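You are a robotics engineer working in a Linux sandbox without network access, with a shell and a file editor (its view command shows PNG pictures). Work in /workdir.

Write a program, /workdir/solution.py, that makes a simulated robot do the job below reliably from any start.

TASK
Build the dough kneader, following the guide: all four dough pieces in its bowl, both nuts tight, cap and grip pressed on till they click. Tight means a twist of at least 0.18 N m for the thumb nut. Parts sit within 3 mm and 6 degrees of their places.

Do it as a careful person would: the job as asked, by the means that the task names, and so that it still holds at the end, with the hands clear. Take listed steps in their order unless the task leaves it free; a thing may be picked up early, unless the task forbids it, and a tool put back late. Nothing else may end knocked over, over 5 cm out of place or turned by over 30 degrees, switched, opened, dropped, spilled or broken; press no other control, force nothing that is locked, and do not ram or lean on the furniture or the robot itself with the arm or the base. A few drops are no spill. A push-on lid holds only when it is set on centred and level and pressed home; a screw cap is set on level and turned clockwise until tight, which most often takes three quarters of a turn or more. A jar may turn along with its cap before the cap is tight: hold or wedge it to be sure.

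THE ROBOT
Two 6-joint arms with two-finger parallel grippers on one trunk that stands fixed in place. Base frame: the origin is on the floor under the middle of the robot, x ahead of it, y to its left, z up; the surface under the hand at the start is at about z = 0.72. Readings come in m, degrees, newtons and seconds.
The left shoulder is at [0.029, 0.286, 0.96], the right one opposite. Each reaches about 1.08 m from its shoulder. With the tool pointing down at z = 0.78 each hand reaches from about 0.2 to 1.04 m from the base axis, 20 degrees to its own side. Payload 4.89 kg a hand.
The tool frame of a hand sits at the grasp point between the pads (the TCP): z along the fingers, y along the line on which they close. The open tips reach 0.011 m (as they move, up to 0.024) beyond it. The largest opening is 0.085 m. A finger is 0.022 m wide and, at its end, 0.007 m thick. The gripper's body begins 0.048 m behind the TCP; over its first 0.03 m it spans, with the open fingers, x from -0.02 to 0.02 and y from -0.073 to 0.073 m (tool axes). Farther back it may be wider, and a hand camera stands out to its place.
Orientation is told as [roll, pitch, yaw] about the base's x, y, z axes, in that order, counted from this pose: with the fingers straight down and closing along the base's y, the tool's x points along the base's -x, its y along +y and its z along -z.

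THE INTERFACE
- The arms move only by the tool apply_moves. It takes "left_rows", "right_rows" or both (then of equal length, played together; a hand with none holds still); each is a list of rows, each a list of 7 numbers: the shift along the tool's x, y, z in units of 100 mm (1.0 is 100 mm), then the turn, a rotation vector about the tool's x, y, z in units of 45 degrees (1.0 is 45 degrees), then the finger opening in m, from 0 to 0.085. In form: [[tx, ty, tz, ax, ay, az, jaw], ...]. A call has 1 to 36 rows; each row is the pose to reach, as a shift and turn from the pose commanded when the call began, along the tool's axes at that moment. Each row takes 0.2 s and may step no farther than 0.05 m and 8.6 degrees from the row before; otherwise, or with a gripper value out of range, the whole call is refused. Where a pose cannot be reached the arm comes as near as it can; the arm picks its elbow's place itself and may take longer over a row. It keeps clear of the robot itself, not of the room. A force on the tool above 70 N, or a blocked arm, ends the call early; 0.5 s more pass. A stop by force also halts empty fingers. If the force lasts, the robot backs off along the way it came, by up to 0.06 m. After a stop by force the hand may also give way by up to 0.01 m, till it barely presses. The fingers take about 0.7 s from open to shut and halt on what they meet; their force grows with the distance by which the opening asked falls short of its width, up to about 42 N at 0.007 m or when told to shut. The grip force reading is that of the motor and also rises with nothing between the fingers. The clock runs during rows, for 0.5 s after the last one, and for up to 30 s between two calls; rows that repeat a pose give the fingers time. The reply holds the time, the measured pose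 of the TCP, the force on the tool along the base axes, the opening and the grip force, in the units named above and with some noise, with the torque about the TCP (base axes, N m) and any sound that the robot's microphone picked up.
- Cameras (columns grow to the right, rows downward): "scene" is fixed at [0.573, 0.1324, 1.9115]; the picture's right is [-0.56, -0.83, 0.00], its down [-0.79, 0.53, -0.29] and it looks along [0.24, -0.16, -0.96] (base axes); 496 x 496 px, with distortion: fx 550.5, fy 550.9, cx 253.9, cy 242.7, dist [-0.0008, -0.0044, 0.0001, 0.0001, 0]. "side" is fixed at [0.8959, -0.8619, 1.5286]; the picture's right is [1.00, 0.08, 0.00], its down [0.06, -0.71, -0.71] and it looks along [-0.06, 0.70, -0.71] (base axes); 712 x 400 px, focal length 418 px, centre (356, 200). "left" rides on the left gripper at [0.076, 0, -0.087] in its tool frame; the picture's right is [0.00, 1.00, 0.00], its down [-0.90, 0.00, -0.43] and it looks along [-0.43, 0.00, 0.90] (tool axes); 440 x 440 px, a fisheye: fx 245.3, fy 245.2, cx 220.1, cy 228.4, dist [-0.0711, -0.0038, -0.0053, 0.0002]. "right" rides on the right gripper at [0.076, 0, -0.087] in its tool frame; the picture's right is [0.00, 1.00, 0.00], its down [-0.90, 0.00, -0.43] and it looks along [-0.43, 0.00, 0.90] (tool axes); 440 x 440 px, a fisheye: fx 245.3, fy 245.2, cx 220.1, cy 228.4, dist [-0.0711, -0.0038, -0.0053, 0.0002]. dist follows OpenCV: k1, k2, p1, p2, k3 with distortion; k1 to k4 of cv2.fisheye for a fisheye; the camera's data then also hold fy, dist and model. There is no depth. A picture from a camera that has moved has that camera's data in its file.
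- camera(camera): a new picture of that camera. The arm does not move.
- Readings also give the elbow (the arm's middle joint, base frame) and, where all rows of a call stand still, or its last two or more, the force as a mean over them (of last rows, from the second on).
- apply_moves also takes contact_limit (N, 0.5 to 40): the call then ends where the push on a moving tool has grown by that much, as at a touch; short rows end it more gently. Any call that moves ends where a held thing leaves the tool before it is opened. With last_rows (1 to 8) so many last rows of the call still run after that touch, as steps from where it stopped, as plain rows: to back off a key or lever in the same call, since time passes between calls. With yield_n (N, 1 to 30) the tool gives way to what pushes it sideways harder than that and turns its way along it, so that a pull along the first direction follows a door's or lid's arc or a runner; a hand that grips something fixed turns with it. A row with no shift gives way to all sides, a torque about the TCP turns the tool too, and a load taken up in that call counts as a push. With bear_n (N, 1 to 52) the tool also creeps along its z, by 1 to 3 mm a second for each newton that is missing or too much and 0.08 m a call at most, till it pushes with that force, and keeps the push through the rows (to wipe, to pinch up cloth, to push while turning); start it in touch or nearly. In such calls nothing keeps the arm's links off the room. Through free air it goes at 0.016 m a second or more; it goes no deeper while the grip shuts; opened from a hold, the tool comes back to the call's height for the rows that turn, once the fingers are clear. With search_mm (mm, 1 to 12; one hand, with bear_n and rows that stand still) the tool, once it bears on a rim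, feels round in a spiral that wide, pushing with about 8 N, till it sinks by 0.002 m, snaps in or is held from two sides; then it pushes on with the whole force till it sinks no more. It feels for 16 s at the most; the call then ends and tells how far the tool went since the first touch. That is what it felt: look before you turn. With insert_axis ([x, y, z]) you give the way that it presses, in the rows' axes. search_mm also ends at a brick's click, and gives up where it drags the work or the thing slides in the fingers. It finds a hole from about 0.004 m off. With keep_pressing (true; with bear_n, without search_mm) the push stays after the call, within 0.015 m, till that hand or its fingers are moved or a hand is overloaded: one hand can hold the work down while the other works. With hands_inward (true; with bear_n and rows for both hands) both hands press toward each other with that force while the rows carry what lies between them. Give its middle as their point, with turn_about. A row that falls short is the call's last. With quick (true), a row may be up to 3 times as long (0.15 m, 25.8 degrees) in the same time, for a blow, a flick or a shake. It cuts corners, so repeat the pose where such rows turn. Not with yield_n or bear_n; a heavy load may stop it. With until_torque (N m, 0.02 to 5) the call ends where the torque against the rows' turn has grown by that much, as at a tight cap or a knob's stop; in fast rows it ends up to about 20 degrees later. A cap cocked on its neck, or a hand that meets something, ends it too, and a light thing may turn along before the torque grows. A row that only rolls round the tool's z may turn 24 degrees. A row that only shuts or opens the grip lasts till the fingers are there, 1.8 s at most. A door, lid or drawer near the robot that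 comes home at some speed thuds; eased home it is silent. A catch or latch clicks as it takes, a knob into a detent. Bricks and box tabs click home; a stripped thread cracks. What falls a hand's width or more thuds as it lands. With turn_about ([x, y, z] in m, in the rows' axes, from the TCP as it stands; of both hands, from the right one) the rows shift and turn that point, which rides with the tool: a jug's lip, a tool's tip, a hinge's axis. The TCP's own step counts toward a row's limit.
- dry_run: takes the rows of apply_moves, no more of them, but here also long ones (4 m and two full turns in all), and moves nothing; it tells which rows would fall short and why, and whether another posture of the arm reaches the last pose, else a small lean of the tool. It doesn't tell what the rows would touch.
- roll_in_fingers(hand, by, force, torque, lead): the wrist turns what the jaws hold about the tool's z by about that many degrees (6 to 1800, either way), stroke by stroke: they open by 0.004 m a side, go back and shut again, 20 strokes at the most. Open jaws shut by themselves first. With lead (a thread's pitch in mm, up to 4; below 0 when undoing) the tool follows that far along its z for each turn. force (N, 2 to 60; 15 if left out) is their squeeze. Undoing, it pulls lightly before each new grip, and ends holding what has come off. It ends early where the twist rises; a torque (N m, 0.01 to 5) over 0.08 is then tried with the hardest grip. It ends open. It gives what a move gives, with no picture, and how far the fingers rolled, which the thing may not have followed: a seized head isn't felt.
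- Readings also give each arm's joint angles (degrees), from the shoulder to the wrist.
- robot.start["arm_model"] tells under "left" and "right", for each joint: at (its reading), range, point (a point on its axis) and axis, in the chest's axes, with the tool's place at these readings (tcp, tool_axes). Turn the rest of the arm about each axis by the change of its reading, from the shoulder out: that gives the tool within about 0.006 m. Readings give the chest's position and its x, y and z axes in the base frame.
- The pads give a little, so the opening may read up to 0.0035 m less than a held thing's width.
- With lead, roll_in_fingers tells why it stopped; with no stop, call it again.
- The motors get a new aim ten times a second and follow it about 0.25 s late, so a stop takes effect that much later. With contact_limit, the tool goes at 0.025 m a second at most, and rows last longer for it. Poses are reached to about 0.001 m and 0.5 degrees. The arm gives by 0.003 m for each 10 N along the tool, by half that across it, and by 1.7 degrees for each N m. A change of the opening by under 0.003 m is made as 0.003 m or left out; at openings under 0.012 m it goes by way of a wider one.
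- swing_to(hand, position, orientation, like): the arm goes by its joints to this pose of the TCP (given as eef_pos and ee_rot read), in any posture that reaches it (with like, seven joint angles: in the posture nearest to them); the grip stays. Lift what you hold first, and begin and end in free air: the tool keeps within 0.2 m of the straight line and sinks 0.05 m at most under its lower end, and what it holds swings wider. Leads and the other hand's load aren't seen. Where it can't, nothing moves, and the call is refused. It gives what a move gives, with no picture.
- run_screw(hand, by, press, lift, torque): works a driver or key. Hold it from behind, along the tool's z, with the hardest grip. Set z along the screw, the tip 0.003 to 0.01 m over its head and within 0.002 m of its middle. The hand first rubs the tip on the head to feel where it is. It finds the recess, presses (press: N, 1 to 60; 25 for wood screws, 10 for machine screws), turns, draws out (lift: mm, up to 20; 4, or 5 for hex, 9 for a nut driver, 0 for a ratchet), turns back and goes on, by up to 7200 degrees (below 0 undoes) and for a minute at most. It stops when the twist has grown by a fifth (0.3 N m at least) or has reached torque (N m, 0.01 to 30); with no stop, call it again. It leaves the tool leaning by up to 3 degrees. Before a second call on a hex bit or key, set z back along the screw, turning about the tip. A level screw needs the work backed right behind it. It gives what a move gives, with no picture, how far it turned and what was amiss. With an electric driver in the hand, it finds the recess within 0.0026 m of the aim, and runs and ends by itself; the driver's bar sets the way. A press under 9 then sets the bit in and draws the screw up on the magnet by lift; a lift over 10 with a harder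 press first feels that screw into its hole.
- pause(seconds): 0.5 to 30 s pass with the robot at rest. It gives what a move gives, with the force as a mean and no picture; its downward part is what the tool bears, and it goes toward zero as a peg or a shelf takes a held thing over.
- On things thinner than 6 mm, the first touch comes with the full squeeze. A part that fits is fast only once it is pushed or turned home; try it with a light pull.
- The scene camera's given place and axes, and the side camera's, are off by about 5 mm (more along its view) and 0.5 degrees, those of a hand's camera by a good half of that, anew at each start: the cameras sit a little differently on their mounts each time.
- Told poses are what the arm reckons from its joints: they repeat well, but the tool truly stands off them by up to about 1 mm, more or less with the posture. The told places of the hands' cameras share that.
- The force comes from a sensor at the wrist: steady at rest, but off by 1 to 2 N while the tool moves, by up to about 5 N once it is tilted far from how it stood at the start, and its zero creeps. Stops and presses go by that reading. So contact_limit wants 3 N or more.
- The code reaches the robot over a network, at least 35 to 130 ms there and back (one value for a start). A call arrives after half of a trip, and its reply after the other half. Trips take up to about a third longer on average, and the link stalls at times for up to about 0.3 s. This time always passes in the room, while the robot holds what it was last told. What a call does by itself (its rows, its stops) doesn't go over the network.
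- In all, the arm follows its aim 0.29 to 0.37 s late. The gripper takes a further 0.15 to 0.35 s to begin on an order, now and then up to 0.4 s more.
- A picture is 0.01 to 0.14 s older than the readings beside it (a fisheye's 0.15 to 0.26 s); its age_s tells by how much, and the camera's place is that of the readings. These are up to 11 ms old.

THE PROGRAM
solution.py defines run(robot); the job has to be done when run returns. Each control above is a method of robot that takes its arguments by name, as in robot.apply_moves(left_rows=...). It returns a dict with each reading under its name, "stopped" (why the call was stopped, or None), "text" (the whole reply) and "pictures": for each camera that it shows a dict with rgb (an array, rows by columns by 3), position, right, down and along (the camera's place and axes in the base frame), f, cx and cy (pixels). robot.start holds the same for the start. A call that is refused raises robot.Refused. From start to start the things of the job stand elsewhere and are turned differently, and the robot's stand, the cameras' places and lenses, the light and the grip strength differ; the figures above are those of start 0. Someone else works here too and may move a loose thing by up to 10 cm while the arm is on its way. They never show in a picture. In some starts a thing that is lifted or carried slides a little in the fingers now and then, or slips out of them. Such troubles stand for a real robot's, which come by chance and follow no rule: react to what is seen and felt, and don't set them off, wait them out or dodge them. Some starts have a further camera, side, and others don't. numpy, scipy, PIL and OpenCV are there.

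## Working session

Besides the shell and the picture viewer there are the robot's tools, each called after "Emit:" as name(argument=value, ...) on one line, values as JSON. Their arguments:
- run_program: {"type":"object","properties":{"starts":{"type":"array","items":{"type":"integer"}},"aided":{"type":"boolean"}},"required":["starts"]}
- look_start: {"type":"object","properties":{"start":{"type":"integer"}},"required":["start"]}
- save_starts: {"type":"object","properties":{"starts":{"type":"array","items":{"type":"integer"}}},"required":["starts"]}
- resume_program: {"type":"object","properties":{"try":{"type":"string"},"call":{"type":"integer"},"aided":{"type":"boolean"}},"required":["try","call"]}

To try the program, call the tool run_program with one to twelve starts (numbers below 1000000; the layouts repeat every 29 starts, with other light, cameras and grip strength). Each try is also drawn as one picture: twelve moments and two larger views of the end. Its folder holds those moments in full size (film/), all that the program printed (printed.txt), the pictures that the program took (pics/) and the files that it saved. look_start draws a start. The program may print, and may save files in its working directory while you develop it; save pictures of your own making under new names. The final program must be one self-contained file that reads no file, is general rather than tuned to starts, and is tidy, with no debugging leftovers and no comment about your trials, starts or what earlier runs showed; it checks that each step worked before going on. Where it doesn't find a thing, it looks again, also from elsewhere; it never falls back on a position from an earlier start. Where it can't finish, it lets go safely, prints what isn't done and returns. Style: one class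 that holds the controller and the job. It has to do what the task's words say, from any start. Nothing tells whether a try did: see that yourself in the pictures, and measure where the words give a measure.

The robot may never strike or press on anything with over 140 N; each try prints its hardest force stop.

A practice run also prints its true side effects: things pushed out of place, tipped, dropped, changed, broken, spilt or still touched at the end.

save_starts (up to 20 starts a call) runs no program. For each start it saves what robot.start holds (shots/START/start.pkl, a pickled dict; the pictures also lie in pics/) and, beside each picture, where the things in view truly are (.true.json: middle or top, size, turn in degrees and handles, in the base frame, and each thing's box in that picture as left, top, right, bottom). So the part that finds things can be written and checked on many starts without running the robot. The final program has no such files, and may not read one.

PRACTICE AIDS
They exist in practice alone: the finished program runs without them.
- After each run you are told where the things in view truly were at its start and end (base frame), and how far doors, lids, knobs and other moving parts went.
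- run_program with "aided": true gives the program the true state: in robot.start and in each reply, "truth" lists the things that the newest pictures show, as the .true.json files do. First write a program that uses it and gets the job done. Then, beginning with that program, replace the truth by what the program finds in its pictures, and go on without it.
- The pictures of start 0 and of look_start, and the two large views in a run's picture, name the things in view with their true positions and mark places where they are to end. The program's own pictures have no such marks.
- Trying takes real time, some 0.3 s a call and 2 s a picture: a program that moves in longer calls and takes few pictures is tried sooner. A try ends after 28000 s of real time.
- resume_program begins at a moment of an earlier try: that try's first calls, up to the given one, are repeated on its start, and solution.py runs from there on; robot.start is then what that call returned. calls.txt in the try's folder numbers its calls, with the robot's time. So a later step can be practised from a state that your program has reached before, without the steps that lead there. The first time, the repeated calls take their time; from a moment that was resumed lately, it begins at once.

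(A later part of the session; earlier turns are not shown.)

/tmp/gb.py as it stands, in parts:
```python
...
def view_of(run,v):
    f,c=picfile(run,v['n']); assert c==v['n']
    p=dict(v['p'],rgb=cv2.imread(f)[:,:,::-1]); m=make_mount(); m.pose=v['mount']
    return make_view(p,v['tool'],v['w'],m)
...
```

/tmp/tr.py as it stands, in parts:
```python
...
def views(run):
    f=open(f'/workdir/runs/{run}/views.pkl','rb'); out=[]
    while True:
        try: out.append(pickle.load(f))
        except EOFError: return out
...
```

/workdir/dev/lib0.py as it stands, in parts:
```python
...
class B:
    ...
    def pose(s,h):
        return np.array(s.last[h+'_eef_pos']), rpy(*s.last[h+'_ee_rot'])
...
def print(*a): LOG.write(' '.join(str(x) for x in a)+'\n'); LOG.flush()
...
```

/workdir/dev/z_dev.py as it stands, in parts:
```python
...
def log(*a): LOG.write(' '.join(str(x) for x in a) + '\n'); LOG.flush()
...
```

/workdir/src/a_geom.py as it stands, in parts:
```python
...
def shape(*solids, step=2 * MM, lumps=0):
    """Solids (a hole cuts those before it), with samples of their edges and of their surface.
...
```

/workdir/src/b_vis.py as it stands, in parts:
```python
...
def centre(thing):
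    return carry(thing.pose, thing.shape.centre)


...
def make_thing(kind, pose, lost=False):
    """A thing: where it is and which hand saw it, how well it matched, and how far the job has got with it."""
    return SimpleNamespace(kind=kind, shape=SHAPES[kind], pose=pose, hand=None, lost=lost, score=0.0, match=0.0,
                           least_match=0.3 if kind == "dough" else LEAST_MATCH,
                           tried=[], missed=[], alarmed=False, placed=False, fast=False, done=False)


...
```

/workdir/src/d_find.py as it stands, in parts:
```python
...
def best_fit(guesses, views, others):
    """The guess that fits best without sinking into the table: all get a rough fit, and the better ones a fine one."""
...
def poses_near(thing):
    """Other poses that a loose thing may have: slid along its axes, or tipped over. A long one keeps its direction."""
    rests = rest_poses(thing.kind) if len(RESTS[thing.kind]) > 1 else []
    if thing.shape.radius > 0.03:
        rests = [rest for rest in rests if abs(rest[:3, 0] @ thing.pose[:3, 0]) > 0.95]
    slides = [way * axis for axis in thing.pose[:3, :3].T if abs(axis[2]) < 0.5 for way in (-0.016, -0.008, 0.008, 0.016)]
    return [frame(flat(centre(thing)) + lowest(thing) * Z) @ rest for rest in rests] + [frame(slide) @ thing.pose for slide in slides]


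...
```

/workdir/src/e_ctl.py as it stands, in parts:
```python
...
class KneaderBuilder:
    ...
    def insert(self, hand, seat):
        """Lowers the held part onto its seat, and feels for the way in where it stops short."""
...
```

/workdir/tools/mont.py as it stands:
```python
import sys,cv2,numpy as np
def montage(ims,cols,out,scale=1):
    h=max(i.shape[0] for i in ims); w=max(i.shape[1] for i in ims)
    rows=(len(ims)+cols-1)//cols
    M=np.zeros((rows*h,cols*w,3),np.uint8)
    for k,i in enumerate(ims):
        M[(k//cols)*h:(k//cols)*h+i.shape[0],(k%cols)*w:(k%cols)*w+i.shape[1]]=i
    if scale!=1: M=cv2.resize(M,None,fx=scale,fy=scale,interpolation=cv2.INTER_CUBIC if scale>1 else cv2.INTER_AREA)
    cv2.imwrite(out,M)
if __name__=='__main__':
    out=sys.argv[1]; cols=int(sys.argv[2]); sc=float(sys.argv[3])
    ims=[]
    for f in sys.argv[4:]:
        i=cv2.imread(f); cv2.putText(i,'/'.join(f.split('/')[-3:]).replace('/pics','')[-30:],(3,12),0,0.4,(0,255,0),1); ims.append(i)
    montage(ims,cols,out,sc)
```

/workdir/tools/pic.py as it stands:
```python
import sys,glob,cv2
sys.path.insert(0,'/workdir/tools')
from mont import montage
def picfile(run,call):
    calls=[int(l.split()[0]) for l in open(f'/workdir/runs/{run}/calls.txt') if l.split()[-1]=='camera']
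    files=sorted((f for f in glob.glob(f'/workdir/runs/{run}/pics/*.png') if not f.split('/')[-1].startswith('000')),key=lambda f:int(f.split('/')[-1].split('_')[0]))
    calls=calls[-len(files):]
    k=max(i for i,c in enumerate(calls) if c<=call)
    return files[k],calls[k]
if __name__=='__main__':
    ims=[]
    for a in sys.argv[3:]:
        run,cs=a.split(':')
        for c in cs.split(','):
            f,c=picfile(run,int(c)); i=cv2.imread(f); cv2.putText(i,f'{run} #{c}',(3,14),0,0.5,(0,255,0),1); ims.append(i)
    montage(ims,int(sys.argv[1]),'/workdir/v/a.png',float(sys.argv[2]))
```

```bash
cd /workdir && cat /tmp/gb.py; cat /tmp/c2.py; cat tools/full.py; cat dev/z_dev.py; ls runs | tail -20
```

```text
import sys; sys.path.insert(0,'/workdir/tools'); sys.path.insert(0,'/tmp')
from full import *
from tr import views
from pic import picfile
def view_of(run,v):
    f,c=picfile(run,v['n']); assert c==v['n']
    p=dict(v['p'],rgb=cv2.imread(f)[:,:,::-1]); m=make_mount(); m.pose=v['mount']
    return make_view(p,v['tool'],v['w'],m)
if __name__=='__main__':
  for run in sys.argv[1:]:
    for v in views(run):
        if v['tag']!='check_hold': continue
        T=[(make_thing(k,p),pl,l,h) for k,p,pl,l,h in v['things']]
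        base=T[0][0]
        if np.linalg.norm((v['tool'][:3,3]-centre(base))[:2])>0.13: continue
        held=make_thing(v['held'],v['tool']@v['in_hand']); view=view_of(run,v)
        out=[]
        for off in ((0,0),(0.012,0.012),(-0.03,0.02),(0.05,-0.05)):
            S=shift(*off,0)
            firm=[make_thing(t.kind,S@t.pose) for t,pl,l,h in T if pl and not h and t.kind in FIRM]
            b=make_thing('base',S@base.pose); c=centre(b)
            fit(b,[view],(4,2),[held],np.eye(6)[:,[0,1,5]],give=(0.003,0.005),riders=firm)
            out.append(f'{b.match:.2f}/{np.linalg.norm(centre(b)-c)*1000:.1f}')
        print(run,v['n'],v['held'],*out,flush=True)
import sys; sys.path.insert(0,'/tmp')
from gb import *
_fit=M.fit; rec=[]
def f(t,*a,**k):
    p=t.pose; o=_fit(t,*a,**k); rec.append(f"{o.match:.2f}({np.linalg.norm(centre(o)-carry(p,o.shape.centre))*1000:.1f},{np.linalg.norm(rotation_vector(inverse(p)@o.pose)):.1f})"); return o
M.fit=f
for run in sys.argv[1:]:
  for v in views(run):
    if v['tag']=='check_hold' and v['held']!='dough':
        view=view_of(run,v); t=make_thing(v['held'],v['tool']@v['in_hand']); rec.clear(); p=t.pose
        s=find_slid(t,v['tool'],[view])
        T=[x for x in v['truth'] or [] if x['name'].split()[-1] in (v['held'],) or v['held'] in x['name']]
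        tr=min((np.array(x['centre']) for x in T),key=lambda c:np.linalg.norm(c-centre(t)),default=None)
        print(run,v['n'],v['held'],*rec[1::2],'| SLID' if s else '|', '' if tr is None else ((carry(p,t.shape.centre)-tr)*1000).round(1), ((centre(s)-tr)*1000).round(1) if s and tr is not None else '')
import sys,pickle,json,glob,time,numpy as np,cv2
sys.path.insert(0,'/workdir/tools')
from mont import montage
import os
src=''.join(open(f).read() for f in sorted(glob.glob('/workdir/src/*.py')))
name=f'fullsrc{os.getpid()}'
open(f'/tmp/{name}.py','w').write(src); sys.path.insert(0,'/tmp')
exec(f'from {name} import *')
M=sys.modules[name]
import atexit; atexit.register(lambda: os.remove(f'/tmp/{name}.py'))
def tool_of(r,h): return frame(r[h+'_eef_pos'],Rotation.from_euler('xyz',r[h+'_ee_rot'],degrees=True).as_matrix())@TOOL_DOWN
def draw(view,things,scale=2,box=None,others=True):
    im=cv2.resize(view.image.clip(0,255).astype(np.uint8)[:,:,::-1],None,fx=scale,fy=scale,interpolation=cv2.INTER_CUBIC)
    for t in things:
        sh=outline(t,camera_pose(view)[:3,3],[o for o in things if o is not t and o.kind!='board'] if others else ())
        if len(sh)==0: continue
        px=project(view,carry(t.pose,t.shape.points[sh])); px=px[in_picture(view,px)]
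        for p in (px+.5)*scale-.5: 
            im[int(round(p[1])),int(round(p[0]))]=(0,255,0)
            if scale<=2: im[int(round(p[1]))+1,int(round(p[0]))]=(0,255,0)
    if box is not None:
        c=(project(view,box[0])*scale).astype(int); r=box[1]
        im=cv2.copyMakeBorder(im,r,r,r,r,0); c=np.clip(c,0,440*scale); im=im[c[1]:c[1]+2*r,c[0]:c[0]+2*r]
    return im


import pickle, time, traceback, base64, os
NAMES = {'kneader base': 'base', 'kneader bowl': 'bowl', 'dough paddle': 'paddle', 'dough piece': 'dough', 'cross bar': 'bar',
         'brass bush': 'bush', 'crank arm': 'crank', 'thumb nut': 'nut', 'red cap': 'cap', 'wooden grip': 'grip'}
LOG = open('log.txt', 'w')
def log(*a): LOG.write(' '.join(str(x) for x in a) + '\n'); LOG.flush()
def mm(v): return '[' + ' '.join(f'{x * 1000:.1f}' for x in v) + ']'
_fit = fit
FITS = [None]
DROPS, SEED = {}, 0
def fit(thing, views, widths=(6, 3, 1.5, 1), *a, **k):
    before = thing.pose
    out = _fit(thing, views, widths, *a, **k)
    if FITS[0] and not (FITS[0] == 'follow_assembly' and len(widths) == 3 and widths[0] == 2 and out.match > 0.42):
        ch = inverse(before) @ out.pose
        log('     fit', FITS[0], thing.kind, f'match {out.match:.2f} score {out.score:.0f} moved', mm(centre(out) - carry(before, out.shape.centre)),
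            'rot', np.round(rotation_vector(ch), 1))
    return out


class Dev(KneaderBuilder):
    def __init__(self, robot):
        super().__init__(robot)
        self.n = 0; self.truth = []; self.t0 = time.process_time(); self.quiet = False; self.pics = 0
        self.note_truth(robot.start)
        self.rng = np.random.default_rng(int(SEED or np.asarray(robot.start['pictures']['scene']['rgb']).sum()) if DROPS else 0)
        self.drops = [k for k, p in DROPS.items() if self.rng.random() < p]

    def note_truth(self, reply):
        for t in reply.get('truth') or []:
            if t['name'] in NAMES:
                k, c = NAMES[t['name']], np.array(t['centre'])
                same = [u for u in self.truth if u[0] == k]
                near = min(same, key=lambda u: np.linalg.norm(u[1] - c), default=None)
                if near is None or (np.linalg.norm(near[1] - c) > 0.015 and len(same) < SEARCH_ORDER.count(k)):
                    self.truth.append([k, c, t]); continue
                d = np.linalg.norm(near[1] - c)
                if d > 0.0025 and not (self.held and self.held.kind == k) and not (k in ('dough', 'nut') and d > 0.015):
                    log('     TRUTH moved', k, mm(c - near[1]), 'to', mm(c), t['yaw'], t['tilt'])
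                if not (k in ('dough', 'nut') and d > 0.015): near[1:] = c, t
        if reply.get('truth'): self.latest = reply['truth']

    def versus(self, kind, pose):
        c = carry(pose, SHAPES[kind].centre)
        T = [t for t in getattr(self, 'latest', []) if NAMES.get(t['name']) == kind]
        if not T: return f'at {mm(c)} lean {lean(pose):.1f}'
        t = min(T, key=lambda t: np.linalg.norm(t['centre'] - c))
        return f"at {mm(c)} lean {lean(pose):.1f} yaw {heading(pose[:3, 0]):.0f} | minus truth {mm(c - t['centre'])} tilt {t['tilt']} yaw {t['yaw']}"

    def call(self, control, **arguments):
        self.n += 1
        key = self.active + '_rows'
        if control == 'apply_moves' and self.held and self.quiet and self.held.kind in self.drops and len(arguments.get(key, ())) >= 8:
            tool, mid = self.tool(self.active), centre(self.part('base'))
            ks = [k for k in range(1, len(arguments[key]) - 3) if all(np.linalg.norm(flat(carry(tool, 0.1 * np.array(r[:3])) - mid)) > 0.17 for r in arguments[key][k:k + 3])]
            if ks:
                self.drops.remove(self.held.kind)
                k = int(self.rng.choice(ks))
                arguments[key] = [r[:6] + [r[6] if i < k else min(0.085, self.pinch_width + 0.02)] for i, r in enumerate(arguments[key][:k + 3])]
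                log('  PRACTICE DROP', self.held.kind, 'row', k)
                reply = super().call(control, **arguments); self.note_truth(reply); self.n += 1
                return super().call(control, **{key: [[0.0] * 6 + [0.0]] * 5})
        reply = super().call(control, **arguments)
        self.note_truth(reply)
        if control == 'camera':
            self.pics += 1
            h = arguments['camera']
            with open('views.pkl', 'ab') as f:
                pickle.dump(dict(n=self.n, hand=h, tool=self.tool(h), w=self.width(h), mount=self.mounts[h].pose, tag=FITS[0], truth=reply.get('truth'),
                                 p={k: v for k, v in reply['pictures'][h].items() if k != 'rgb'}, held=self.held and self.held.kind, in_hand=self.in_hand,
                                 board=self.board.pose, things=[(t.kind, t.pose, t.placed, t.lost, t is self.held) for t in self.things]), f)
            if not self.quiet: log('   #', self.n, 'camera')
            return reply
        hand = arguments.get('hand') or ('left' if 'left_rows' in arguments else 'right')
        extra = ' | '.join(l for l in reply['text'].split('\n') if not l.startswith(('left_', 'right_', 'chest', 'time_s', 'left joints', 'right joints', 'stopped', 'truth', 'stops so far')))
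        if not self.quiet or reply['stopped'] or extra.strip():
            o = {k: (len(v) if k.endswith('rows') else v) for k, v in arguments.items() if k != 'insert_axis'}
            r = reply
            log('   #', self.n, f"{r['time_s']:.0f}s", ' '.join(f'{k.replace("_rows", "")}={v}' for k, v in o.items()), mm(r[hand + '_eef_pos']), r[hand + '_ee_rot'], 'F', r[hand + '_ft_force'],
                'T', r[hand + '_torque'], f"w {r[hand + '_gripper_width'] * 1000:.1f} f {r[hand + '_finger_force']}", ('STOP ' + r['stopped'][:150]) if r['stopped'] else '', extra[:200])
        return reply

    def go_along(self, hand, goal):
        q, self.quiet = self.quiet, True
        try: super().go_along(hand, goal)
        finally: self.quiet = q

    def close_views(self, *a, **k):
        q, self.quiet = self.quiet, True
        try: return super().close_views(*a, **k)
        finally: self.quiet = q; log('   views till #', self.n)

    def high_views(self, *a, **k):
        q, self.quiet = self.quiet, True
        try: return super().high_views(*a, **k)
        finally: self.quiet = q; log('   high views till #', self.n)

    def find_parts(self):
        return getattr(self, 'resumed', False) or super().find_parts()

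    def take_stock(self, views):
        super().take_stock(views)
        for t in self.things: log('  found', t.kind, f'{t.match:.2f}', mm(centre(t)), f'{lean(t.pose):.0f}', 'LOST' * bool(t.lost))

    def inspect(self, hand, thing):
        ok = super().inspect(hand, thing)
        log('  inspect', hand, thing.kind, 'placed' if thing.placed else '', ok, f'{thing.match:.2f}', self.versus(thing.kind, thing.pose))
        return ok

    def follow_paddle(self, views, pieces):
        super().follow_paddle(views, pieces); log('  paddle', self.versus('paddle', self.part('paddle').pose))

    def in_place(self, part):
        ok = super().in_place(part)
        if part.placed or ok: log('  in_place', part.kind, ok, '' if part.kind == 'dough' else np.round(np.array(self.misfit(part)) * [1000, 1000, 1], 1), f'turn {self.off_line(part.pose):.1f}' * (part.kind in LENGTHWISE), 'fast', part.fast)
        return ok

    def persist(self, step, *arguments):
        def logged(*a):
            name = step.__name__ + ' ' + ' '.join(x.kind for x in a if hasattr(x, 'kind'))
            log(f"== {name} call {self.n} t {self.readings['time_s']:.0f} cpu {time.process_time() - self.t0:.0f} pics {self.pics}")
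            self.save()
            try: return step(*a)
            except Setback as e:
                log('  SETBACK', e); raise
            except Exception:
                log(traceback.format_exc()); raise
        return super().persist(logged, *arguments)

    def save(self):
        def plain(t): return {k: v for k, v in vars(t).items() if k != 'shape'}
        if self.board is None: return
        state = {k: v for k, v in vars(self).items() if k in ('opening', 'mounts', 'parked', 'active', 'in_hand', 'pinch_width', 'n')}
        with open('states.pkl', 'ab') as f: pickle.dump((state, plain(self.board), [plain(t) for t in self.things]), f)

    def restore(self, blob):
        state, board, things = pickle.loads(base64.b64decode(blob))
        vars(self).update(state); self.resumed = True
        def rich(d):
            t = make_thing(d['kind'], d['pose']); vars(t).update(d); return t
        self.board, self.things = rich(board), [rich(t) for t in things]


def _wrap(name, fits=False, show=None):
    def method(self, *a, **k):
        log('  >', name, *[x.kind if hasattr(x, 'kind') else x for x in a if hasattr(x, 'kind') or isinstance(x, str)])
        old, FITS[0] = FITS[0], name if fits else None
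        try: return getattr(KneaderBuilder, name)(self, *a, **k)
        finally:
            FITS[0] = old
            if show and self.held: log('     held', self.versus(self.held.kind, self.tool(self.active) @ self.in_hand))
    if hasattr(KneaderBuilder, name): setattr(Dev, name, method)

for _n in ('pick', 'insert', 'set_down', 'fasten', 'tighten', 'pull_base', 'let_go', 'press_home'): _wrap(_n)
for _n in ('glance', 'follow_assembly'): _wrap(_n, True)
for _n in ('count_dough', 'find_on_seat', 'locate'): _wrap(_n)
_wrap('check_hold', True, True)
RESUME = None


def run(robot):
    b = Dev(robot)
    if RESUME: b.restore(RESUME)
    try: b.run()
    except Exception:
        log(traceback.format_exc()); print(traceback.format_exc()[-600:])
    log(f"END call {b.n} t {b.readings['time_s']:.0f} cpu {time.process_time() - b.t0:.0f} pics {b.pics}")
031_start105
031_start106
031_start107
031_start108
032_start134
032_start135
032_start136
032_start137
032_start138
032_start139
032_start141
032_start143
032_start144
033_start139
034_start137
035_start139
036_start147
036_start149
036_start151
036_start153
```

```bash
cd /workdir && cat src/b_vis.py
```

```text
# ---------------------------------------------------------------- pictures

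LEAST_MATCH = 0.36
SIGHT_STEPS = np.array([0.5, 1, 2, 3.5, 5, 7, 10, 13, 17, 22, 28, 35, 44, 55, 68, 84, 104, 130]) * MM


def make_mount():
    """How a hand's camera truly sits against its told place, and how well that is known."""
    return SimpleNamespace(pose=np.eye(4), certainty=np.diag(20 * np.repeat([0.003, 0.005], 3) ** -2.0))


def make_view(picture, tool=None, opening=None, mount=None):
    """A picture with its camera. A hand camera's told place is corrected by the shared `mount`."""
    told = frame(picture["position"], np.stack([picture[k] for k in ("right", "down", "along")], 1))
    rgb = np.asarray(picture["rgb"], np.uint8)
    view = SimpleNamespace(
        told=told, mount=mount or make_mount(),
        image=cv2.GaussianBlur(rgb.astype(np.float32), (0, 0), 0.6),
        fisheye=picture.get("model") == "fisheye", dist=picture.get("dist", np.zeros(4)),
        focal=np.array([picture["f"], picture.get("fy", picture["f"])]),
        middle=np.array([picture["cx"], picture["cy"]]), usable=np.zeros(rgb.shape[:2], np.uint8))
    view.usable[3:-3, 3:-3] = 1
    if view.fisheye:
        pixels = lattice(np.arange(rgb.shape[0]), np.arange(rgb.shape[1]))[..., ::-1]
        view.usable[np.linalg.norm(pixels - view.middle, axis=-1) > 0.96 * picture["f"]] = 0
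        gripper = np.concatenate([skin(piece, 1.5 * MM) for piece in finger_pieces(opening) + body_pieces()[:1]])
        columns, rows = project(view, carry(tool, gripper)).clip(0, len(rgb) - 1).astype(int).T
        view.usable[rows, columns] = 0
        view.usable = cv2.erode(view.usable, np.ones((9, 9), np.uint8))
    return view


def camera_pose(view):
    return view.told @ view.mount.pose


def project(view, points):
    camera = camera_pose(view)
    local = (points - camera[:3, 3]) @ camera[:3, :3]
    off_axis = np.hypot(local[..., 0], local[..., 1]) + 1e-12
    if view.fisheye:
        spread, terms = np.arctan2(off_axis, local[..., 2]), view.dist[:4]
    else:
        spread, terms = np.minimum(off_axis / np.maximum(local[..., 2], 1e-6), 2), view.dist[:2]
    bent = spread * np.polyval([*terms[::-1], 1], spread ** 2)
    return view.middle + view.focal * local[..., :2] * (bent / off_axis)[..., None]


def sample(image, pixels):
    return cv2.remap(image, pixels.astype(np.float32), None, cv2.INTER_LINEAR)


def in_picture(view, pixels):
    height, width = view.usable.shape
    columns, rows = np.moveaxis(np.rint(pixels).astype(int), -1, 0)
    return view.usable[rows.clip(0, height - 1), columns.clip(0, width - 1)] > 0


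def hidden(thing, points, eye):
    """Which points the thing hides from the eye."""
    local, eye = carry(inverse(thing.pose), points), carry(inverse(thing.pose), eye)
    ways = unit(eye - local)
    to_centre = thing.shape.centre - local
    ahead = dot(to_centre, ways)
    passing = np.linalg.norm(to_centre - np.maximum(ahead, 0)[:, None] * ways, axis=1) < thing.shape.radius
    if passing.any():
        steps = SIGHT_STEPS[SIGHT_STEPS < ahead.max() + thing.shape.radius]
        rays = local[passing, None] + steps[:, None] * ways[passing, None]
        passing[passing] = inside(thing.shape.solids, rays).any(1)
    return passing


def outline(thing, eye, others=()):
    """Indices of the edge samples that show from the eye: sharp edges and silhouettes."""
    form = thing.shape
    ways = carry(inverse(thing.pose), eye) - form.points
    grazing = dot(ways, form.first) * dot(ways, form.second) < 0
    shown = np.flatnonzero(form.sharp | grazing)
    for cover in (thing, *(other for other in others if other is not thing)):
        if len(shown):
            shown = shown[~hidden(cover, carry(thing.pose, form.points[shown]), eye)]
    return shown


def find_edges(view, pixels, normals, width):
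    """For each point, the offset along its normal to the likeliest edge, and that edge's support (0 to 1)."""
    offsets = np.arange(-int(2.5 * width + 2), int(2.5 * width + 2) + 0.1, 0.5)
    line = pixels[:, None] + offsets[:, None] * normals[:, None]
    aside = (normals[:, ::-1] * [1, -1])[:, None]
    before, middle, after = (sample(view.image, line + k * aside) for k in (-1, 0, 1))
    profile = (before + middle + after) / 3
    across = np.linalg.norm(profile[:, 2:] - profile[:, :-2], axis=2)
    along = np.linalg.norm(after - before, axis=2)[:, 2:-2] / 2
    slope = across[:, 1:-1]
    contrast = np.maximum(slope - along - 1, 0) / (profile[:, 2:-2].mean(2) + 40)
    peak = (slope >= across[:, :-2]) & (slope > across[:, 2:])
    rise, bend = across[:, :-2] - across[:, 2:], across[:, :-2] - 2 * slope + across[:, 2:]
    places = offsets[2:-2] + 0.25 * np.clip(rise / np.minimum(bend, -1e-6), -1, 1)
    support = peak * contrast / (contrast + 0.06) * np.exp(-0.5 * (places / width) ** 2)
    best = np.arange(len(pixels)), support.argmax(1)
    return places[best], support[best]


def edge_terms(thing, view, shown, width):
    """How the thing's edges lie against the picture's, and how that changes as they move."""
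    points = carry(thing.pose, thing.shape.points[shown])
    pixels = project(view, points + 1e-4 * np.eye(4, 3, -1)[:, None])
    seen = in_picture(view, pixels[0])
    if seen.sum() < 5:
        return None
    slopes = (pixels[1:] - pixels[0])[:, seen] / 1e-4
    spans = np.einsum("nk,knd->nd", thing.shape.spans[shown][seen] @ thing.pose[:3, :3].T, slopes)
    normals = unit(spans)[:, ::-1] * [1, -1]
    offsets, support = find_edges(view, pixels[0, seen], normals, max(width, thing.shape.lumps))
    return SimpleNamespace(
        points=points[seen], slopes=np.einsum("nd,knd->nk", normals, slopes), offsets=offsets,
        support=support, lengths=np.minimum(np.linalg.norm(spans, axis=1), 4))


def twist_slopes(terms, pivot):
    """The edges' change with a shift and with a turn about the pivot."""
    return np.hstack([terms.slopes, np.cross(terms.points - pivot, terms.slopes)])


def twisted(pose, twist, pivot):
    return frame(pivot + twist[:3]) @ turn(twist[3:], np.degrees(1)) @ frame(-pivot) @ pose


def centre(thing):
    return carry(thing.pose, thing.shape.centre)


def in_sight(thing, view):
    return in_picture(view, project(view, carry(thing.pose, thing.shape.points[::20]))).mean() > 0.2


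def make_thing(kind, pose, lost=False):
    """A thing: where it is and which hand saw it, how well it matched, and how far the job has got with it."""
    return SimpleNamespace(kind=kind, shape=SHAPES[kind], pose=pose, hand=None, lost=lost, score=0.0, match=0.0,
                           least_match=0.3 if kind == "dough" else LEAST_MATCH,
                           tried=[], missed=[], alarmed=False, placed=False, fast=False, done=False)


def double(thing):
    return make_thing(thing.kind, thing.pose)


def fit(thing, views, widths=(6, 3, 1.5, 1), others=(), freedom=np.eye(6), give=(0.01, 0.3), riders=()):
    """Moves the thing, and its riders with it, till the edges lie on those of the pictures, and rates the match.

    `freedom` holds, as columns, the twists that it may make; `give` is the shift (m) and the turn
    (radians) that are plausible from where it starts.
    """
    stiffness = np.diag(np.repeat(give, 3) ** -2.0) * 20
    group, moved = (thing, *riders), np.zeros(6)
    for width in widths:
        shown = [(member, view, outline(member, camera_pose(view)[:3, 3], (*others, *group)))
                 for member in group for view in views]
        for _ in range(2):
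            pivot, normal, pull = centre(thing), stiffness.copy(), -stiffness @ moved
            found = [terms for sight in shown if (terms := edge_terms(*sight, width))]
            for terms in found:
                slopes = twist_slopes(terms, pivot)
                weighted = slopes.T * terms.support ** 2 * terms.lengths / width
                normal += weighted @ slopes
                pull += weighted @ terms.offsets
            twist = freedom @ np.linalg.solve(freedom.T @ normal @ freedom, freedom.T @ pull)
            for member in group:
                member.pose = twisted(member.pose, twist, pivot)
            moved += twist
    length = sum(terms.lengths.sum() for terms in found)
    thing.match = sum(terms.support @ terms.lengths for terms in found) / max(length, 20)
    thing.score = (thing.match - 0.25) * length
    return thing


def calibrate(thing, views, widths, others=()):
    """Fits a thing and the mount of the camera that took the views together. The board stays level on the table."""
    mount, moved = views[0].mount, np.zeros(6)
    stiffness = np.zeros((12, 12))
    stiffness[:6, :6], stiffness[6:, 6:] = np.diag(np.repeat([0.003, 0.03], 3) ** -2.0), mount.certainty
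    if thing.kind == "board":
        stiffness[2:5, 2:5] = 1e14 * np.eye(3)
    for width in widths:
        shown = [outline(thing, camera_pose(view)[:3, 3], others) for view in views]
        for _ in range(2):
            pivot, normal, pull = centre(thing), stiffness.copy(), -stiffness[:, 6:] @ moved
            for view, indices in zip(views, shown):
                terms, camera = edge_terms(thing, view, indices, width), camera_pose(view)
                if terms:
                    own = -twist_slopes(terms, camera[:3, 3]) @ np.kron(np.eye(2), camera[:3, :3])
                    slopes = np.hstack([twist_slopes(terms, pivot), own])
                    weighted = slopes.T * terms.support ** 2 * terms.lengths / width
                    normal += weighted @ slopes
                    pull += weighted @ terms.offsets
            twist = np.linalg.solve(normal, pull)
            thing.pose = twisted(thing.pose, twist[:6], pivot)
            mount.pose = mount.pose @ twisted(np.eye(4), twist[6:], np.zeros(3))
            moved += twist[6:]
    mount.certainty = np.linalg.inv(np.linalg.inv(normal)[6:, 6:])


def find_board(views):
    """The work board: a grey rectangle in a surround of wood. Its x points away from the robot."""
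    cell = 0.01
    reach = np.arange(-1.3, 1.3, cell)
    points = lattice(reach, reach, [TABLE_HEIGHT])[:, :, 0]
    total, count = np.zeros((2, len(reach), len(reach)), np.float32)
    for view in views:
        pixels = project(view, points)
        colour, seen = sample(cv2.blur(view.image, (3, 3)), pixels) + 5, in_picture(view, pixels)
        total += seen * np.clip((np.log(colour[..., 0] / colour[..., 2]) - 0.4) / 0.2, -1, 1)
        count += seen
    wooden = total / np.maximum(count, 1)
    depth, length = np.rint(BOARD_SIZE[:2] / cell).astype(int)
    ahead = (points[..., 0] > 0.4) & (points[..., 0] < 1.1) & (abs(points[..., 1]) < 0.5)
    choices = []
    for yaw in np.arange(-90, 90, 1.5):
        spun = carry(turn(Z, yaw), points)
        turned = sample(wooden, (spun[..., 1::-1] - reach[0]) / cell)
        core, inner, outer = (cv2.boxFilter(turned, -1, (length + k, depth + k), normalize=False) for k in (-8, 0, 8))
        score = np.where(ahead, (outer - inner) - (inner - core) - 0.2 * core, -np.inf)
        place = np.unravel_index(score.argmax(), score.shape)
        choices.append((score[place], frame(spun[place]) @ turn(Z, yaw)))
    board = make_thing("board", max(choices, key=lambda choice: choice[0])[1])
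    return fit(board, views, (5, 3, 2), freedom=np.eye(6)[:, [0, 1, 5]])
```

```bash
cd /workdir && cat /tmp/tr.py; for r in 036_start147 036_start149 036_start153; do echo "== $r"; grep -n "inspect.* bar\|PRACTICE DROP bar\|SETBACK" runs/$r/log.txt | cut -c1-200 | head -30; done
```

```text
import pickle,sys
def views(run):
    f=open(f'/workdir/runs/{run}/views.pkl','rb'); out=[]
    while True:
        try: out.append(pickle.load(f))
        except EOFError: return out
if __name__=='__main__':
  for run in sys.argv[2:]:
    print(run); last=None
    for v in views(run):
        s=[(t['name'][-6:],[round(1000*c) for c in t['centre']],t['tilt'],t['yaw']) for t in v['truth'] or [] if t['name'] in sys.argv[1].split(',') and t['centre'][2]>0.79]
        if s!=last and len(s)>=2: print(v['n'],v['tag'],s); last=s
== 036_start147
86:  SETBACK the part slipped out of the fingers
343:  inspect right bar  True 0.63 at [822.5 -441.1 734.7] lean 0.6 yaw 90 | minus truth [0.5 -1.1 -0.3] tilt 0 yaw -90.0
354:  PRACTICE DROP bar row 2
355:  SETBACK the part slipped out of the fingers
360:  inspect right bar  True 0.43 at [823.2 -475.1 734.4] lean 1.0 yaw 90 | minus truth [0.2 -34.1 -0.6] tilt 0 yaw -90.0
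406:  SETBACK the bar does not go onto its seat
445:  inspect right bar  True 0.66 at [823.5 -442.2 734.1] lean 0.4 yaw 90 | minus truth [0.5 -1.2 -0.9] tilt 0 yaw -90.0
499:  inspect right bar placed True 0.59 at [761.5 -180.9 848.4] lean 0.3 yaw -167 | minus truth [0.5 -0.9 -0.6] tilt 0 yaw 13.0
516:  SETBACK the part slipped out of the fingers
760:  SETBACK the part slipped out of the fingers
820:  SETBACK the part slipped out of the fingers
880:  SETBACK the part slipped out of the fingers
942:  SETBACK the part slipped out of the fingers
== 036_start149
85:  SETBACK the part slipped out of the fingers
313:  inspect right bar  True 0.70 at [821.1 -389.1 736.0] lean 0.2 yaw 90 | minus truth [-0.9 0.9 1.0] tilt 0 yaw -90.0
324:  PRACTICE DROP bar row 3
325:  SETBACK the part slipped out of the fingers
330:  inspect right bar  True 0.48 at [817.3 -421.2 736.1] lean 0.2 yaw 88 | minus truth [-1.7 -30.2 1.1] tilt 0 yaw -92.0
376:  SETBACK the bar does not go onto its seat
415:  inspect right bar  True 0.78 at [817.8 -390.8 736.5] lean 0.3 yaw 88 | minus truth [-1.2 1.2 1.5] tilt 0 yaw -92.0
452:  inspect right bar placed True 0.66 at [753.0 -103.2 850.2] lean 0.3 yaw -88 | minus truth [-1.0 0.8 1.2] tilt 0 yaw 92.0
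469:  SETBACK the part slipped out of the fingers
802:  SETBACK the part slipped out of the fingers
942:  SETBACK the part slipped out of the fingers
1037:  SETBACK the part slipped out of the fingers
1177:  SETBACK the part slipped out of the fingers
== 036_start153
85:  SETBACK the part slipped out of the fingers
311:  inspect right bar  True 0.66 at [803.8 -465.4 734.7] lean 0.3 yaw 76 | minus truth [-1.2 0.6 -0.3] tilt 0 yaw -104.0
322:  PRACTICE DROP bar row 7
323:  SETBACK the part slipped out of the fingers
328:  inspect right bar  True 0.39 at [792.1 -506.8 734.6] lean 0.8 yaw 76 | minus truth [-10.9 -41.8 -0.4] tilt 0 yaw -104.0
374:  SETBACK the bar does not go onto its seat
413:  inspect right bar  True 0.71 at [802.3 -463.7 734.7] lean 0.1 yaw 76 | minus truth [-0.7 0.3 -0.3] tilt 0 yaw -104.0
451:  inspect right bar placed True 0.61 at [819.9 -99.2 848.6] lean 0.4 yaw -90 | minus truth [-1.1 0.8 -0.4] tilt 0 yaw 90.0
468:  SETBACK the part slipped out of the fingers
646:  SETBACK the part slipped out of the fingers
746:  SETBACK the part slipped out of the fingers
761:  SETBACK the part slipped out of the fingers
835:  SETBACK the part slipped out of the fingers
933:  SETBACK the part slipped out of the fingers
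994:  SETBACK the part slipped out of the fingers
```

```bash
cd /workdir && cat src/a_geom.py | sed -n 100,291p
```

```text
def inside(solids, points):
    result = np.zeros(points.shape[:-1], bool)
    for solid in solids:
        heights = solid.levels[:, 0]
        margin = 0.05 * MM if solid.hole else -0.05 * MM
        within = (points[..., 2] > heights[0] - margin) & (points[..., 2] < heights[-1] + margin)
        x, y, z = points[within].T
        middle, half_x, half_y = (np.interp(z, heights, column) for column in solid.levels.T[1:])
        if solid.round:
            within[within] = np.hypot(x - middle, y) < half_x + margin
        else:
            within[within] = (abs(x - middle) < half_x + margin) & (abs(y) < half_y + margin)
        result = result & ~within if solid.hole else result | within
    return result


def mesh_edges(solid, step):
    """The edges of a solid's mesh: their two ends and the normals of the two faces that meet."""
    z, middle, half_x, half_y = solid.levels.T[..., None]
    if solid.round:
        sides = int(np.clip(2 * np.pi * half_x.max() / step, 28, 120))
        angles = np.arange(sides) * 2 * np.pi / sides
        across, along = np.cos(angles), np.sin(angles)
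    else:
        across, along = np.array([[1, -1, -1, 1], [1, 1, -1, -1]])
    corner = np.stack([middle + half_x * across, half_y * along, z + 0 * across], -1)
    following = np.roll(corner, -1, 1)
    side = following - corner
    faces = unit(np.cross(side[:-1] + side[1:], np.diff(corner, axis=0)))
    lid = np.broadcast_to(Z, faces[:1].shape)
    closed = np.concatenate([-lid, faces, lid])
    rings = np.stack([corner, following, closed[:-1], closed[1:]], -2)
    ribs = np.stack([corner[:-1], corner[1:], np.roll(faces, 1, 1), faces], -2)
    return np.concatenate([rings, ribs]).reshape(-1, 4, 3)


def shape(*solids, step=2 * MM, lumps=0):
    """Solids (a hole cuts those before it), with samples of their edges and of their surface.

    `lumps` is by how many pixels the real outline may stray from theirs.
    """
    edges = np.concatenate([mesh_edges(solid, step) for solid in solids])
    lengths = np.linalg.norm(edges[:, 1] - edges[:, 0], axis=1)
    counts = np.ceil(lengths / step).astype(int)
    start, end, first, second = np.repeat(edges, counts, 0).transpose(1, 0, 2)
    part = np.concatenate([(np.arange(n) + 0.5) / n for n in counts])[:, None]
    points = start + part * (end - start)
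    around = inside(solids, points[:, None] + 0.3 * MM * lattice(*[(-1, 1)] * 3).reshape(-1, 3))
    real = around.any(1) & ~around.all(1)
    low, high = points[real].min(0), points[real].max(0)
    grid = lattice(*(np.arange(a + step / 4, b, step) for a, b in zip(low, high)))
    full = np.pad(inside(solids, grid), 1)
    core = np.all([np.roll(full, way, axis) for way in (-1, 1) for axis in range(3)], 0)
    cloud = np.concatenate([points[real], grid[(full & ~core)[1:-1, 1:-1, 1:-1]]])
    return SimpleNamespace(
        solids=solids, points=points[real], spans=((end - start) / np.repeat(counts, counts)[:, None])[real],
        first=first[real], second=second[real], sharp=(dot(first, second) < 0.7)[real],
        lumps=lumps, cloud=cloud, centre=(low + high) / 2, radius=np.linalg.norm(high - low) / 2)


def blade(side):
    return block((2.5, 12 * side, 52.6 * side, 2.5), (17.2, 12 * side, 55.3 * side, 2.5),
                 (39.7, 47.6 * side, 59.4 * side, 2.5))


POST_X, POST_RADIUS, CRANK_PIN_X = 106, 8.9, 61
SHAPES = {
    "board": shape(block((0, -165, 165, 440), (9, -165, 165, 440)), step=8 * MM),
    "base": shape(
        block((0, -100, 100, 55), (6, -100, 100, 55)), block((6, -123.8, 123.8, 79.4), (17.9, -123.3, 123.3, 78.9)),
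        lathe((17.9, 69.5), (25.7, 68.8)), lathe((17.9, 64.7), (25.7, 68), hole=True),
        *[lathe((17.9, POST_RADIUS), (114, POST_RADIUS), (114, 3.2), (138, 3.2), x=x) for x in (-POST_X, POST_X)],
        step=3 * MM),
    "bowl": shape(
        lathe((0, 62), (80, 84.7)), lathe((3.5, 59.5), (80, 82), hole=True), lathe((3.5, 3), (19.5, 3)), step=3 * MM),
    "paddle": shape(
        lathe((0, 16), (18, 12.8), (18, 7.1), (113, 7.1)), blade(1), blade(-1),
        block((113, -4.4, 4.4, 4.4), (126, -4.4, 4.4, 4.4)), lathe((126, 2.1), (135.6, 2.1))),
    "dough": shape(
        lathe(*[(17 - 17 * np.cos(a), 20 * np.sin(a)) for a in np.radians(np.arange(10, 171, 16))]), lumps=3),
    "bar": shape(
        block((0, -122, 122, 20), (11.7, -122, 122, 20)), lathe((0, 11.7), (11.7, 11.7), hole=True),
        *[lathe((0, 4.4), (11.7, 4.4), x=x, hole=True) for x in (-POST_X, POST_X)], step=3 * MM),
    "nut": shape(lathe((0, 8.9), (5, 8.9), (5, 13.9), (18, 13.9)), lathe((0, 3.8), (18, 3.8), hole=True)),
    "bush": shape(lathe((0, 10.5), (11, 10.5), (11, 17), (21, 17)), lathe((0, 8.2), (21, 7.3), hole=True)),
    "crank": shape(
        block((0, -14, 75, 13), (14.1, -14, 75, 13)), block((0, -4.7, 4.7, 4.7), (14.1, -4.7, 4.7, 4.7), hole=True),
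        lathe((14.1, 3.4), (35.2, 3.4), x=CRANK_PIN_X)),
    "cap": shape(
        lathe((0, 11), (11.7, 11), (14.2, 6.5), (15, 1)), lathe((0, 3.8), (9, 2.5), hole=True), step=1.5 * MM),
    "grip": shape(lathe((0, 10.8), (36, 13.4), (43.2, 7.7)), lathe((0, 5.6), (22, 3.6), hole=True)),
}


# ---------------------------------------------------------------- the robot's build

UPPER_ARM, FOREARM, WRIST_OFFSET, WRIST_LINK, TOOL_LENGTH = 0.425, 0.392, 0.134, 0.1, 0.242
JOINT_LIMITS = np.array([[-160, -90, 9, -60, 15, -170], [160, 108, 155, 268, 165, 170]])
CAMERA_PLACE = np.array([0.076, 0, -0.087])
CAMERA_PITCH = 25.5
TOOL_DOWN = turn(Y, 180)


def arm_side(hand):
    """+1 for the right arm and -1 for the left, and where its first two joint axes cross."""
    side = 1 if hand == "right" else -1
    return side, np.array([0.06, -0.42 * side, 0.96])


def arm_pose(hand, joints):
    """The tool's pose, and the elbow and the wrist's joints, at these joint angles."""
    side, shoulder = arm_side(hand)
    pan, lift, bend, wrist, swing, roll = np.radians(joints)
    out = np.array([np.cos(pan), side * np.sin(pan), 0])
    across = side * np.array([-out[1], out[0], 0])
    elbow = shoulder + UPPER_ARM * (np.sin(lift) * out + np.cos(lift) * Z)
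    first = elbow + FOREARM * (np.sin(lift + bend) * out + np.cos(lift + bend) * Z)
    pitch = lift + bend - wrist
    link = np.cos(pitch) * out - np.sin(pitch) * Z
    second = first + WRIST_OFFSET * across
    third = second + WRIST_LINK * link
    z = np.cos(swing) * across - np.sin(swing) * (np.cos(pitch) * Z + np.sin(pitch) * out)
    x = -np.cos(roll) * link - side * np.sin(roll) * np.cross(z, link)
    tool = frame(third + TOOL_LENGTH * z, np.stack([x, np.cross(z, x), z], 1))
    return tool, np.array([elbow, first, second, third])


def arm_joints(hand, tools):
    """The joint angles for tool poses, elbow up. Out of reach they are not within the limits."""
    side, shoulder = arm_side(hand)
    x, y, z, position = np.moveaxis(tools[..., :3, :], -1, 0)
    third = position - TOOL_LENGTH * z - shoulder
    radius = np.hypot(third[..., 0], third[..., 1])
    pan = np.arctan2(third[..., 1], third[..., 0]) - side * np.arcsin(WRIST_OFFSET / np.maximum(radius, 0.25))
    out = np.stack([np.cos(pan), np.sin(pan), 0 * pan], -1)
    pitch = np.arctan2(-dot(z, out), -z[..., 2])
    link = np.cos(pitch)[..., None] * out - np.sin(pitch)[..., None] * Z
    first = third - WRIST_LINK * link
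    ahead, above = dot(first, out), first[..., 2]
    cosine = (ahead ** 2 + above ** 2 - UPPER_ARM ** 2 - FOREARM ** 2) / (2 * UPPER_ARM * FOREARM)
    bend = np.arccos(np.clip(cosine, -1, 1)) * (radius > 0.25)
    lift = np.arctan2(ahead, above) - np.arctan2(FOREARM * np.sin(bend), UPPER_ARM + FOREARM * cosine)
    swing = np.arccos(np.clip(side * np.cross(out, z)[..., 2], -1, 1))
    roll = side * np.arctan2(dot(link, y), -dot(link, x))
    return np.degrees(np.stack([side * pan, lift, bend, lift + bend - pitch, swing, roll], -1))


def within_limits(joints):
    return np.all((joints >= JOINT_LIMITS[0]) & (joints <= JOINT_LIMITS[1]), -1)


def reach_to(hand, points):
    return np.linalg.norm((points - arm_side(hand)[1])[..., :2], axis=-1)


def nearer_hand(point):
    return min(HANDS, key=lambda hand: reach_to(hand, point))


def fingertip(opening):
    """How far the fingertips reach beyond the TCP."""
    return np.interp(opening, [0, 0.03, 0.05, 0.07, 0.085], [0.0241, 0.0237, 0.021, 0.0165, 0.0111])


def finger_pieces(opening):
    """The pad and the linkage of each finger, as convex pieces: corners in the tool's frame."""
    inner, tip = opening / 2 / MM, fingertip(opening) / MM
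    knee_y, knee_z = np.interp(opening, [0, 0.085], [64, 73]), np.interp(opening, [0, 0.085], [-56, -84])
    outlines = [
        (11, [(inner, tip), (inner + 8, tip), (inner + 13, tip - 38), (inner, tip - 38)]),
        (19, [(inner + 6, tip - 33), (inner + 31, tip - 38), (knee_y, knee_z), (12, -80)])]
    return [np.array([(x, side * y, z) for x in (-half, half) for y, z in outline]) * MM
            for side in (-1, 1) for half, outline in outlines]


def body_pieces():
    """The gripper's body, the box on its back and its camera, like finger_pieces."""
    boxes = [(-20, 20, 38, -100, -46), (-38, 38, 38, -200, -100), (-56, -30, 19, -118, -78), (30, 102, 15, -122, -79)]
    return [np.array([(x, y, z) for x in (x0, x1) for y, z in ((-half, z0), (half, z0), (half, z1), (-half, z1))]) * MM
            for x0, x1, half, z0, z1 in boxes]


def skin(piece, step):
    """Points on the faces of a six-sided piece."""
    corners = piece.reshape(2, 4, 3)[:, [0, 1, 3, 2]].reshape(2, 2, 2, 3)
    counts = [int(np.linalg.norm(np.diff(corners, axis=k), axis=-1).max() / step) + 2 for k in range(3)]
    parts = lattice(*(np.linspace(0, 1, n) for n in counts)).reshape(-1, 3)
    parts = parts[((parts == 0) | (parts == 1)).any(1)]
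    weights = np.stack([1 - parts, parts], -1)
    return np.einsum("ni,nj,nk,ijkd->nd", *weights.transpose(1, 0, 2), corners)
```

```bash
cd /workdir && python - <<'E'
import re
p='src/d_find.py'; s=open(p).read()
old="""    slides = [way * axis for axis in thing.pose[:3, :3].T if abs(axis[2]) < 0.5 for way in (-0.016, -0.008, 0.008, 0.016)]
"""
new="""    slides = [way * length * axis for axis, size in zip(thing.pose[:3, :3].T, np.ptp(thing.shape.points, axis=0))
              for length in np.arange(0.008, max(size / 4, 0.02), 0.008) for way in (-1, 1) if abs(axis[2]) < 0.5]
"""
assert old in s
open(p,'w').write(s.replace(old,new))
E
for r in 147 149 153; do grep -n -B4 "inspect right bar  True 0.[34]" runs/036_start$r/log.txt | cut -c1-150; done
cat > /tmp/c3.py <<'E'
import sys; sys.path.insert(0,'/tmp')
from gb import *
for run,last in [a.split(':') for a in sys.argv[1:]]:
    V=[v for v in views(run) if v['n']<=int(last)][-3:]
    T=[(make_thing(k,p),l) for k,p,pl,l,h in V[-1]['things']]
    bar=[t for t,l in T if t.kind=='bar'][0]; others=[t for t,l in T if t is not bar and not l]
    vs=[view_of(run,v) for v in V]; t0=time.time()
    G=[bar.pose,*poses_near(bar)]
    seen=best_fit([make_thing('bar',p) for p in G],vs,others)
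    tr=[x for x in V[-1]['truth'] if 'bar' in x['name']][0]['centre']
    print(run,len(G),f'{seen.match:.2f}',((centre(bar)-tr)*1000).round(1),((centre(seen)-tr)*1000).round(1),f'{time.time()-t0:.1f}s')
E
```

```text
356-== advance bar call 351 t 770 cpu 119 pics 106
357-  > locate bar
358-   high views till # 359
359-   views till # 365
360:  inspect right bar  True 0.43 at [823.2 -475.1 734.4] lean 1.0 yaw 90 | minus truth [0.2 -34.1 -0.6] tilt 0 yaw -90.0
326-== advance bar call 320 t 731 cpu 117 pics 100
327-  > locate bar
328-   high views till # 328
329-   views till # 334
330:  inspect right bar  True 0.48 at [817.3 -421.2 736.1] lean 0.2 yaw 88 | minus truth [-1.7 -30.2 1.1] tilt 0 yaw -92.0
324-== advance bar call 318 t 735 cpu 115 pics 95
325-  > locate bar
326-   high views till # 327
327-   views till # 333
328:  inspect right bar  True 0.39 at [792.1 -506.8 734.6] lean 0.8 yaw 76 | minus truth [-10.9 -41.8 -0.4] tilt 0 yaw -104.0
```

```bash
cd /workdir && OMP_NUM_THREADS=1 python /tmp/c3.py 036_start147:365 036_start149:334 036_start153:333
```

```text
036_start147 45 0.68 [  0.2 -41.1  -1.6] [ 0.3 -1.  -0.6] 1.4s
036_start149 45 0.77 [ -2.3 -38.2   1.6] [-0.5  0.7  1. ] 1.3s
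036_start153 45 0.66 [-14.9 -57.9   0.5] [-0.5  0.5 -0.5] 1.4s
```

```bash
cd /workdir && cat > /tmp/slips.py <<'E'
import glob,re,os
n=0; runs=0
for f in sorted(glob.glob('/workdir/runs/0[123]*_start*/log.txt')):
    L=open(f).read().split('\n')
    if not any('find_parts' in l for l in L[:3]): continue
    runs+=1
    stage=''; adv=''
    for i,l in enumerate(L):
        if l.startswith('== '): adv=l.split()[2] if len(l.split())>2 else ''
        if l.startswith('  > ') and l.split()[1] in ('pick','insert','set_down'): stage=l.split()[1]
        if 'SETBACK the part slipped' in l and not any('PRACTICE' in x for x in L[i-3:i]):
            prev=[x for x in L[i-3:i] if x.strip().startswith('#')]
            nxt=[x for x in L[i:i+40] if 'inspect' in x and 'True' in x]
            print(f.split('/')[-2],adv,stage,re.sub(r'\s+',' ',prev[-1])[:70] if prev else '', '->', nxt[0][10:75] if nxt else '')
print(runs)
E
python /tmp/slips.py
```

```text
019_start36 dough set_down  # 207 482s left=22 contact_limit=5 [831.0 -132.3 841.0] [10.5, -17.9, -> left dough  True 0.62 at [599.4 2.0 735.5] lean 0.0 yaw -0 | minu
020_start34 dough pick  # 251 582s left=5 contact_limit=20 [770.6 233.2 768.3] [0.0, 0.0, -1. -> left dough  True 0.37 at [770.4 232.9 742.3] lean 0.0 yaw 0 | min
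020_start44 bush insert  # 408 1254s right=20 [724.1 -218.9 925.8] [-0.3, 0.0, 62.9] F [-0.1,  -> right bush  True 0.45 at [779.6 -226.3 740.4] lean 178.8 yaw -0 |
020_start44 grip set_down  # 572 1620s left=20 [681.6 336.7 892.2] [0.0, -11.7, 71.1] F [-0.8, - -> left grip  True 0.59 at [681.6 324.3 751.5] lean 0.0 yaw -5 | min
021_start60 dough pick  # 147 353s left=5 contact_limit=20 [611.4 173.5 759.5] [0.0, 0.0, -8. -> left dough  True 0.61 at [611.9 173.0 735.4] lean 0.0 yaw -5 | mi
021_start60 dough pick  # 198 457s left=5 contact_limit=20 [645.6 71.3 769.6] [-0.4, -0.1, -1 -> left dough  True 0.55 at [537.7 49.2 741.6] lean 0.0 yaw 9 | minu
021_start60 dough pick  # 248 561s left=5 contact_limit=20 [698.6 191.5 769.7] [0.5, 0.1, -4. -> left dough  True 0.45 at [700.0 192.2 743.4] lean 0.0 yaw 1 | min
021_start60 nut set_down  # 441 994s right=16 [1006.7 -411.5 829.1] [14.8, -6.7, -9.4] F [-1.4, -> right nut  True 0.37 at [999.2 -387.8 734.4] lean 90.4 yaw 115 | 
021_start68 bar insert  # 237 542s right=20 [339.3 -750.0 859.0] [-0.8, -0.1, -135.2] F [0.6, -> right bar  True 0.71 at [338.1 -747.8 735.8] lean 0.9 yaw 44 | mi
021_start70 dough pick  # 173 391s left=5 contact_limit=20 [595.7 185.5 767.2] [-0.1, -0.3, - -> left dough  True 0.52 at [594.5 184.9 737.5] lean 0.0 yaw -6 | mi
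021_start70 dough pick  # 195 432s left=5 contact_limit=20 [593.8 184.4 768.9] [-0.2, -0.4, 9 -> left dough  True 0.58 at [494.1 184.6 740.2] lean 0.0 yaw -5 | mi
021_start70 dough pick  # 324 722s left=5 contact_limit=20 [647.0 168.2 768.6] [-0.1, 0.3, -1 -> left dough  True 0.34 at [647.8 168.7 740.7] lean 0.0 yaw 1 | min
021_start70 grip set_down  # 595 1647s left=20 [846.4 275.7 935.4] [-0.1, 40.0, 52.8] F [2.9, 1. -> 
030_start90 grip set_down  # 527 1531s left=20 [786.3 182.7 818.0] [17.0, 23.7, -70.8] F [-2.5,  -> left grip  True 0.57 at [823.6 276.4 741.2] lean 86.6 yaw 8 | min
031_start105 dough set_down  # 201 473s seconds=0.5 [449.4 -520.0 1050.3] [-0.1, 0.2, 0.3] F [0.4, -> left dough  True 0.56 at [821.7 26.2 748.9] lean 0.0 yaw 11 | min
031_start106 paddle pick  # 195 454s right=5 contact_limit=20 [551.5 -181.1 764.7] [-5.2, -10.8 -> right paddle  True 0.58 at [525.8 -178.5 731.2] lean 94.0 yaw 92 
031_start108 paddle insert  # 134 338s right=20 [915.3 -321.9 935.9] [0.2, 0.1, -63.4] F [-0.6, - -> right paddle  True 0.54 at [914.6 -321.4 796.7] lean 0.2 yaw 91 |
032_start143 crank insert  # 480 1360s right=17 [659.5 -295.3 888.9] [-0.1, 0.5, -45.0] F [-1.4, -> right crank  True 0.59 at [595.9 -262.7 738.1] lean 0.2 yaw -22 |
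032_start144 nut set_down  # 426 1147s right=2 contact_limit=5 [621.7 -411.2 769.4] [0.5, -14.7, -> right nut  True 0.69 at [608.2 -409.8 733.4] lean 45.3 yaw -107 |
032_start144 grip insert  # 608 1737s right=14 [824.1 -167.6 914.7] [-0.8, -2.0, 4.9] F [-0.7,  -> right grip  True 0.37 at [691.7 -246.3 732.2] lean 87.6 yaw -100 
036_start151 paddle insert  # 112 278s right=20 [772.2 -97.1 974.9] [0.5, 0.0, 0.0] F [-0.3, -0.3 -> 
036_start153 nut set_down  # 576 1556s right=7 contact_limit=4 [699.6 -367.1 780.8] [-0.2, -6.9, -> right nut  True 0.66 at [691.9 -384.5 742.4] lean 90.1 yaw -3 | m
036_start153 bush pick  # 677 1945s right=5 contact_limit=20 [785.5 -414.5 777.9] [0.0, -0.1, -> right bush  True 0.67 at [785.8 -414.2 739.5] lean 0.0 yaw -1 | m
44
```

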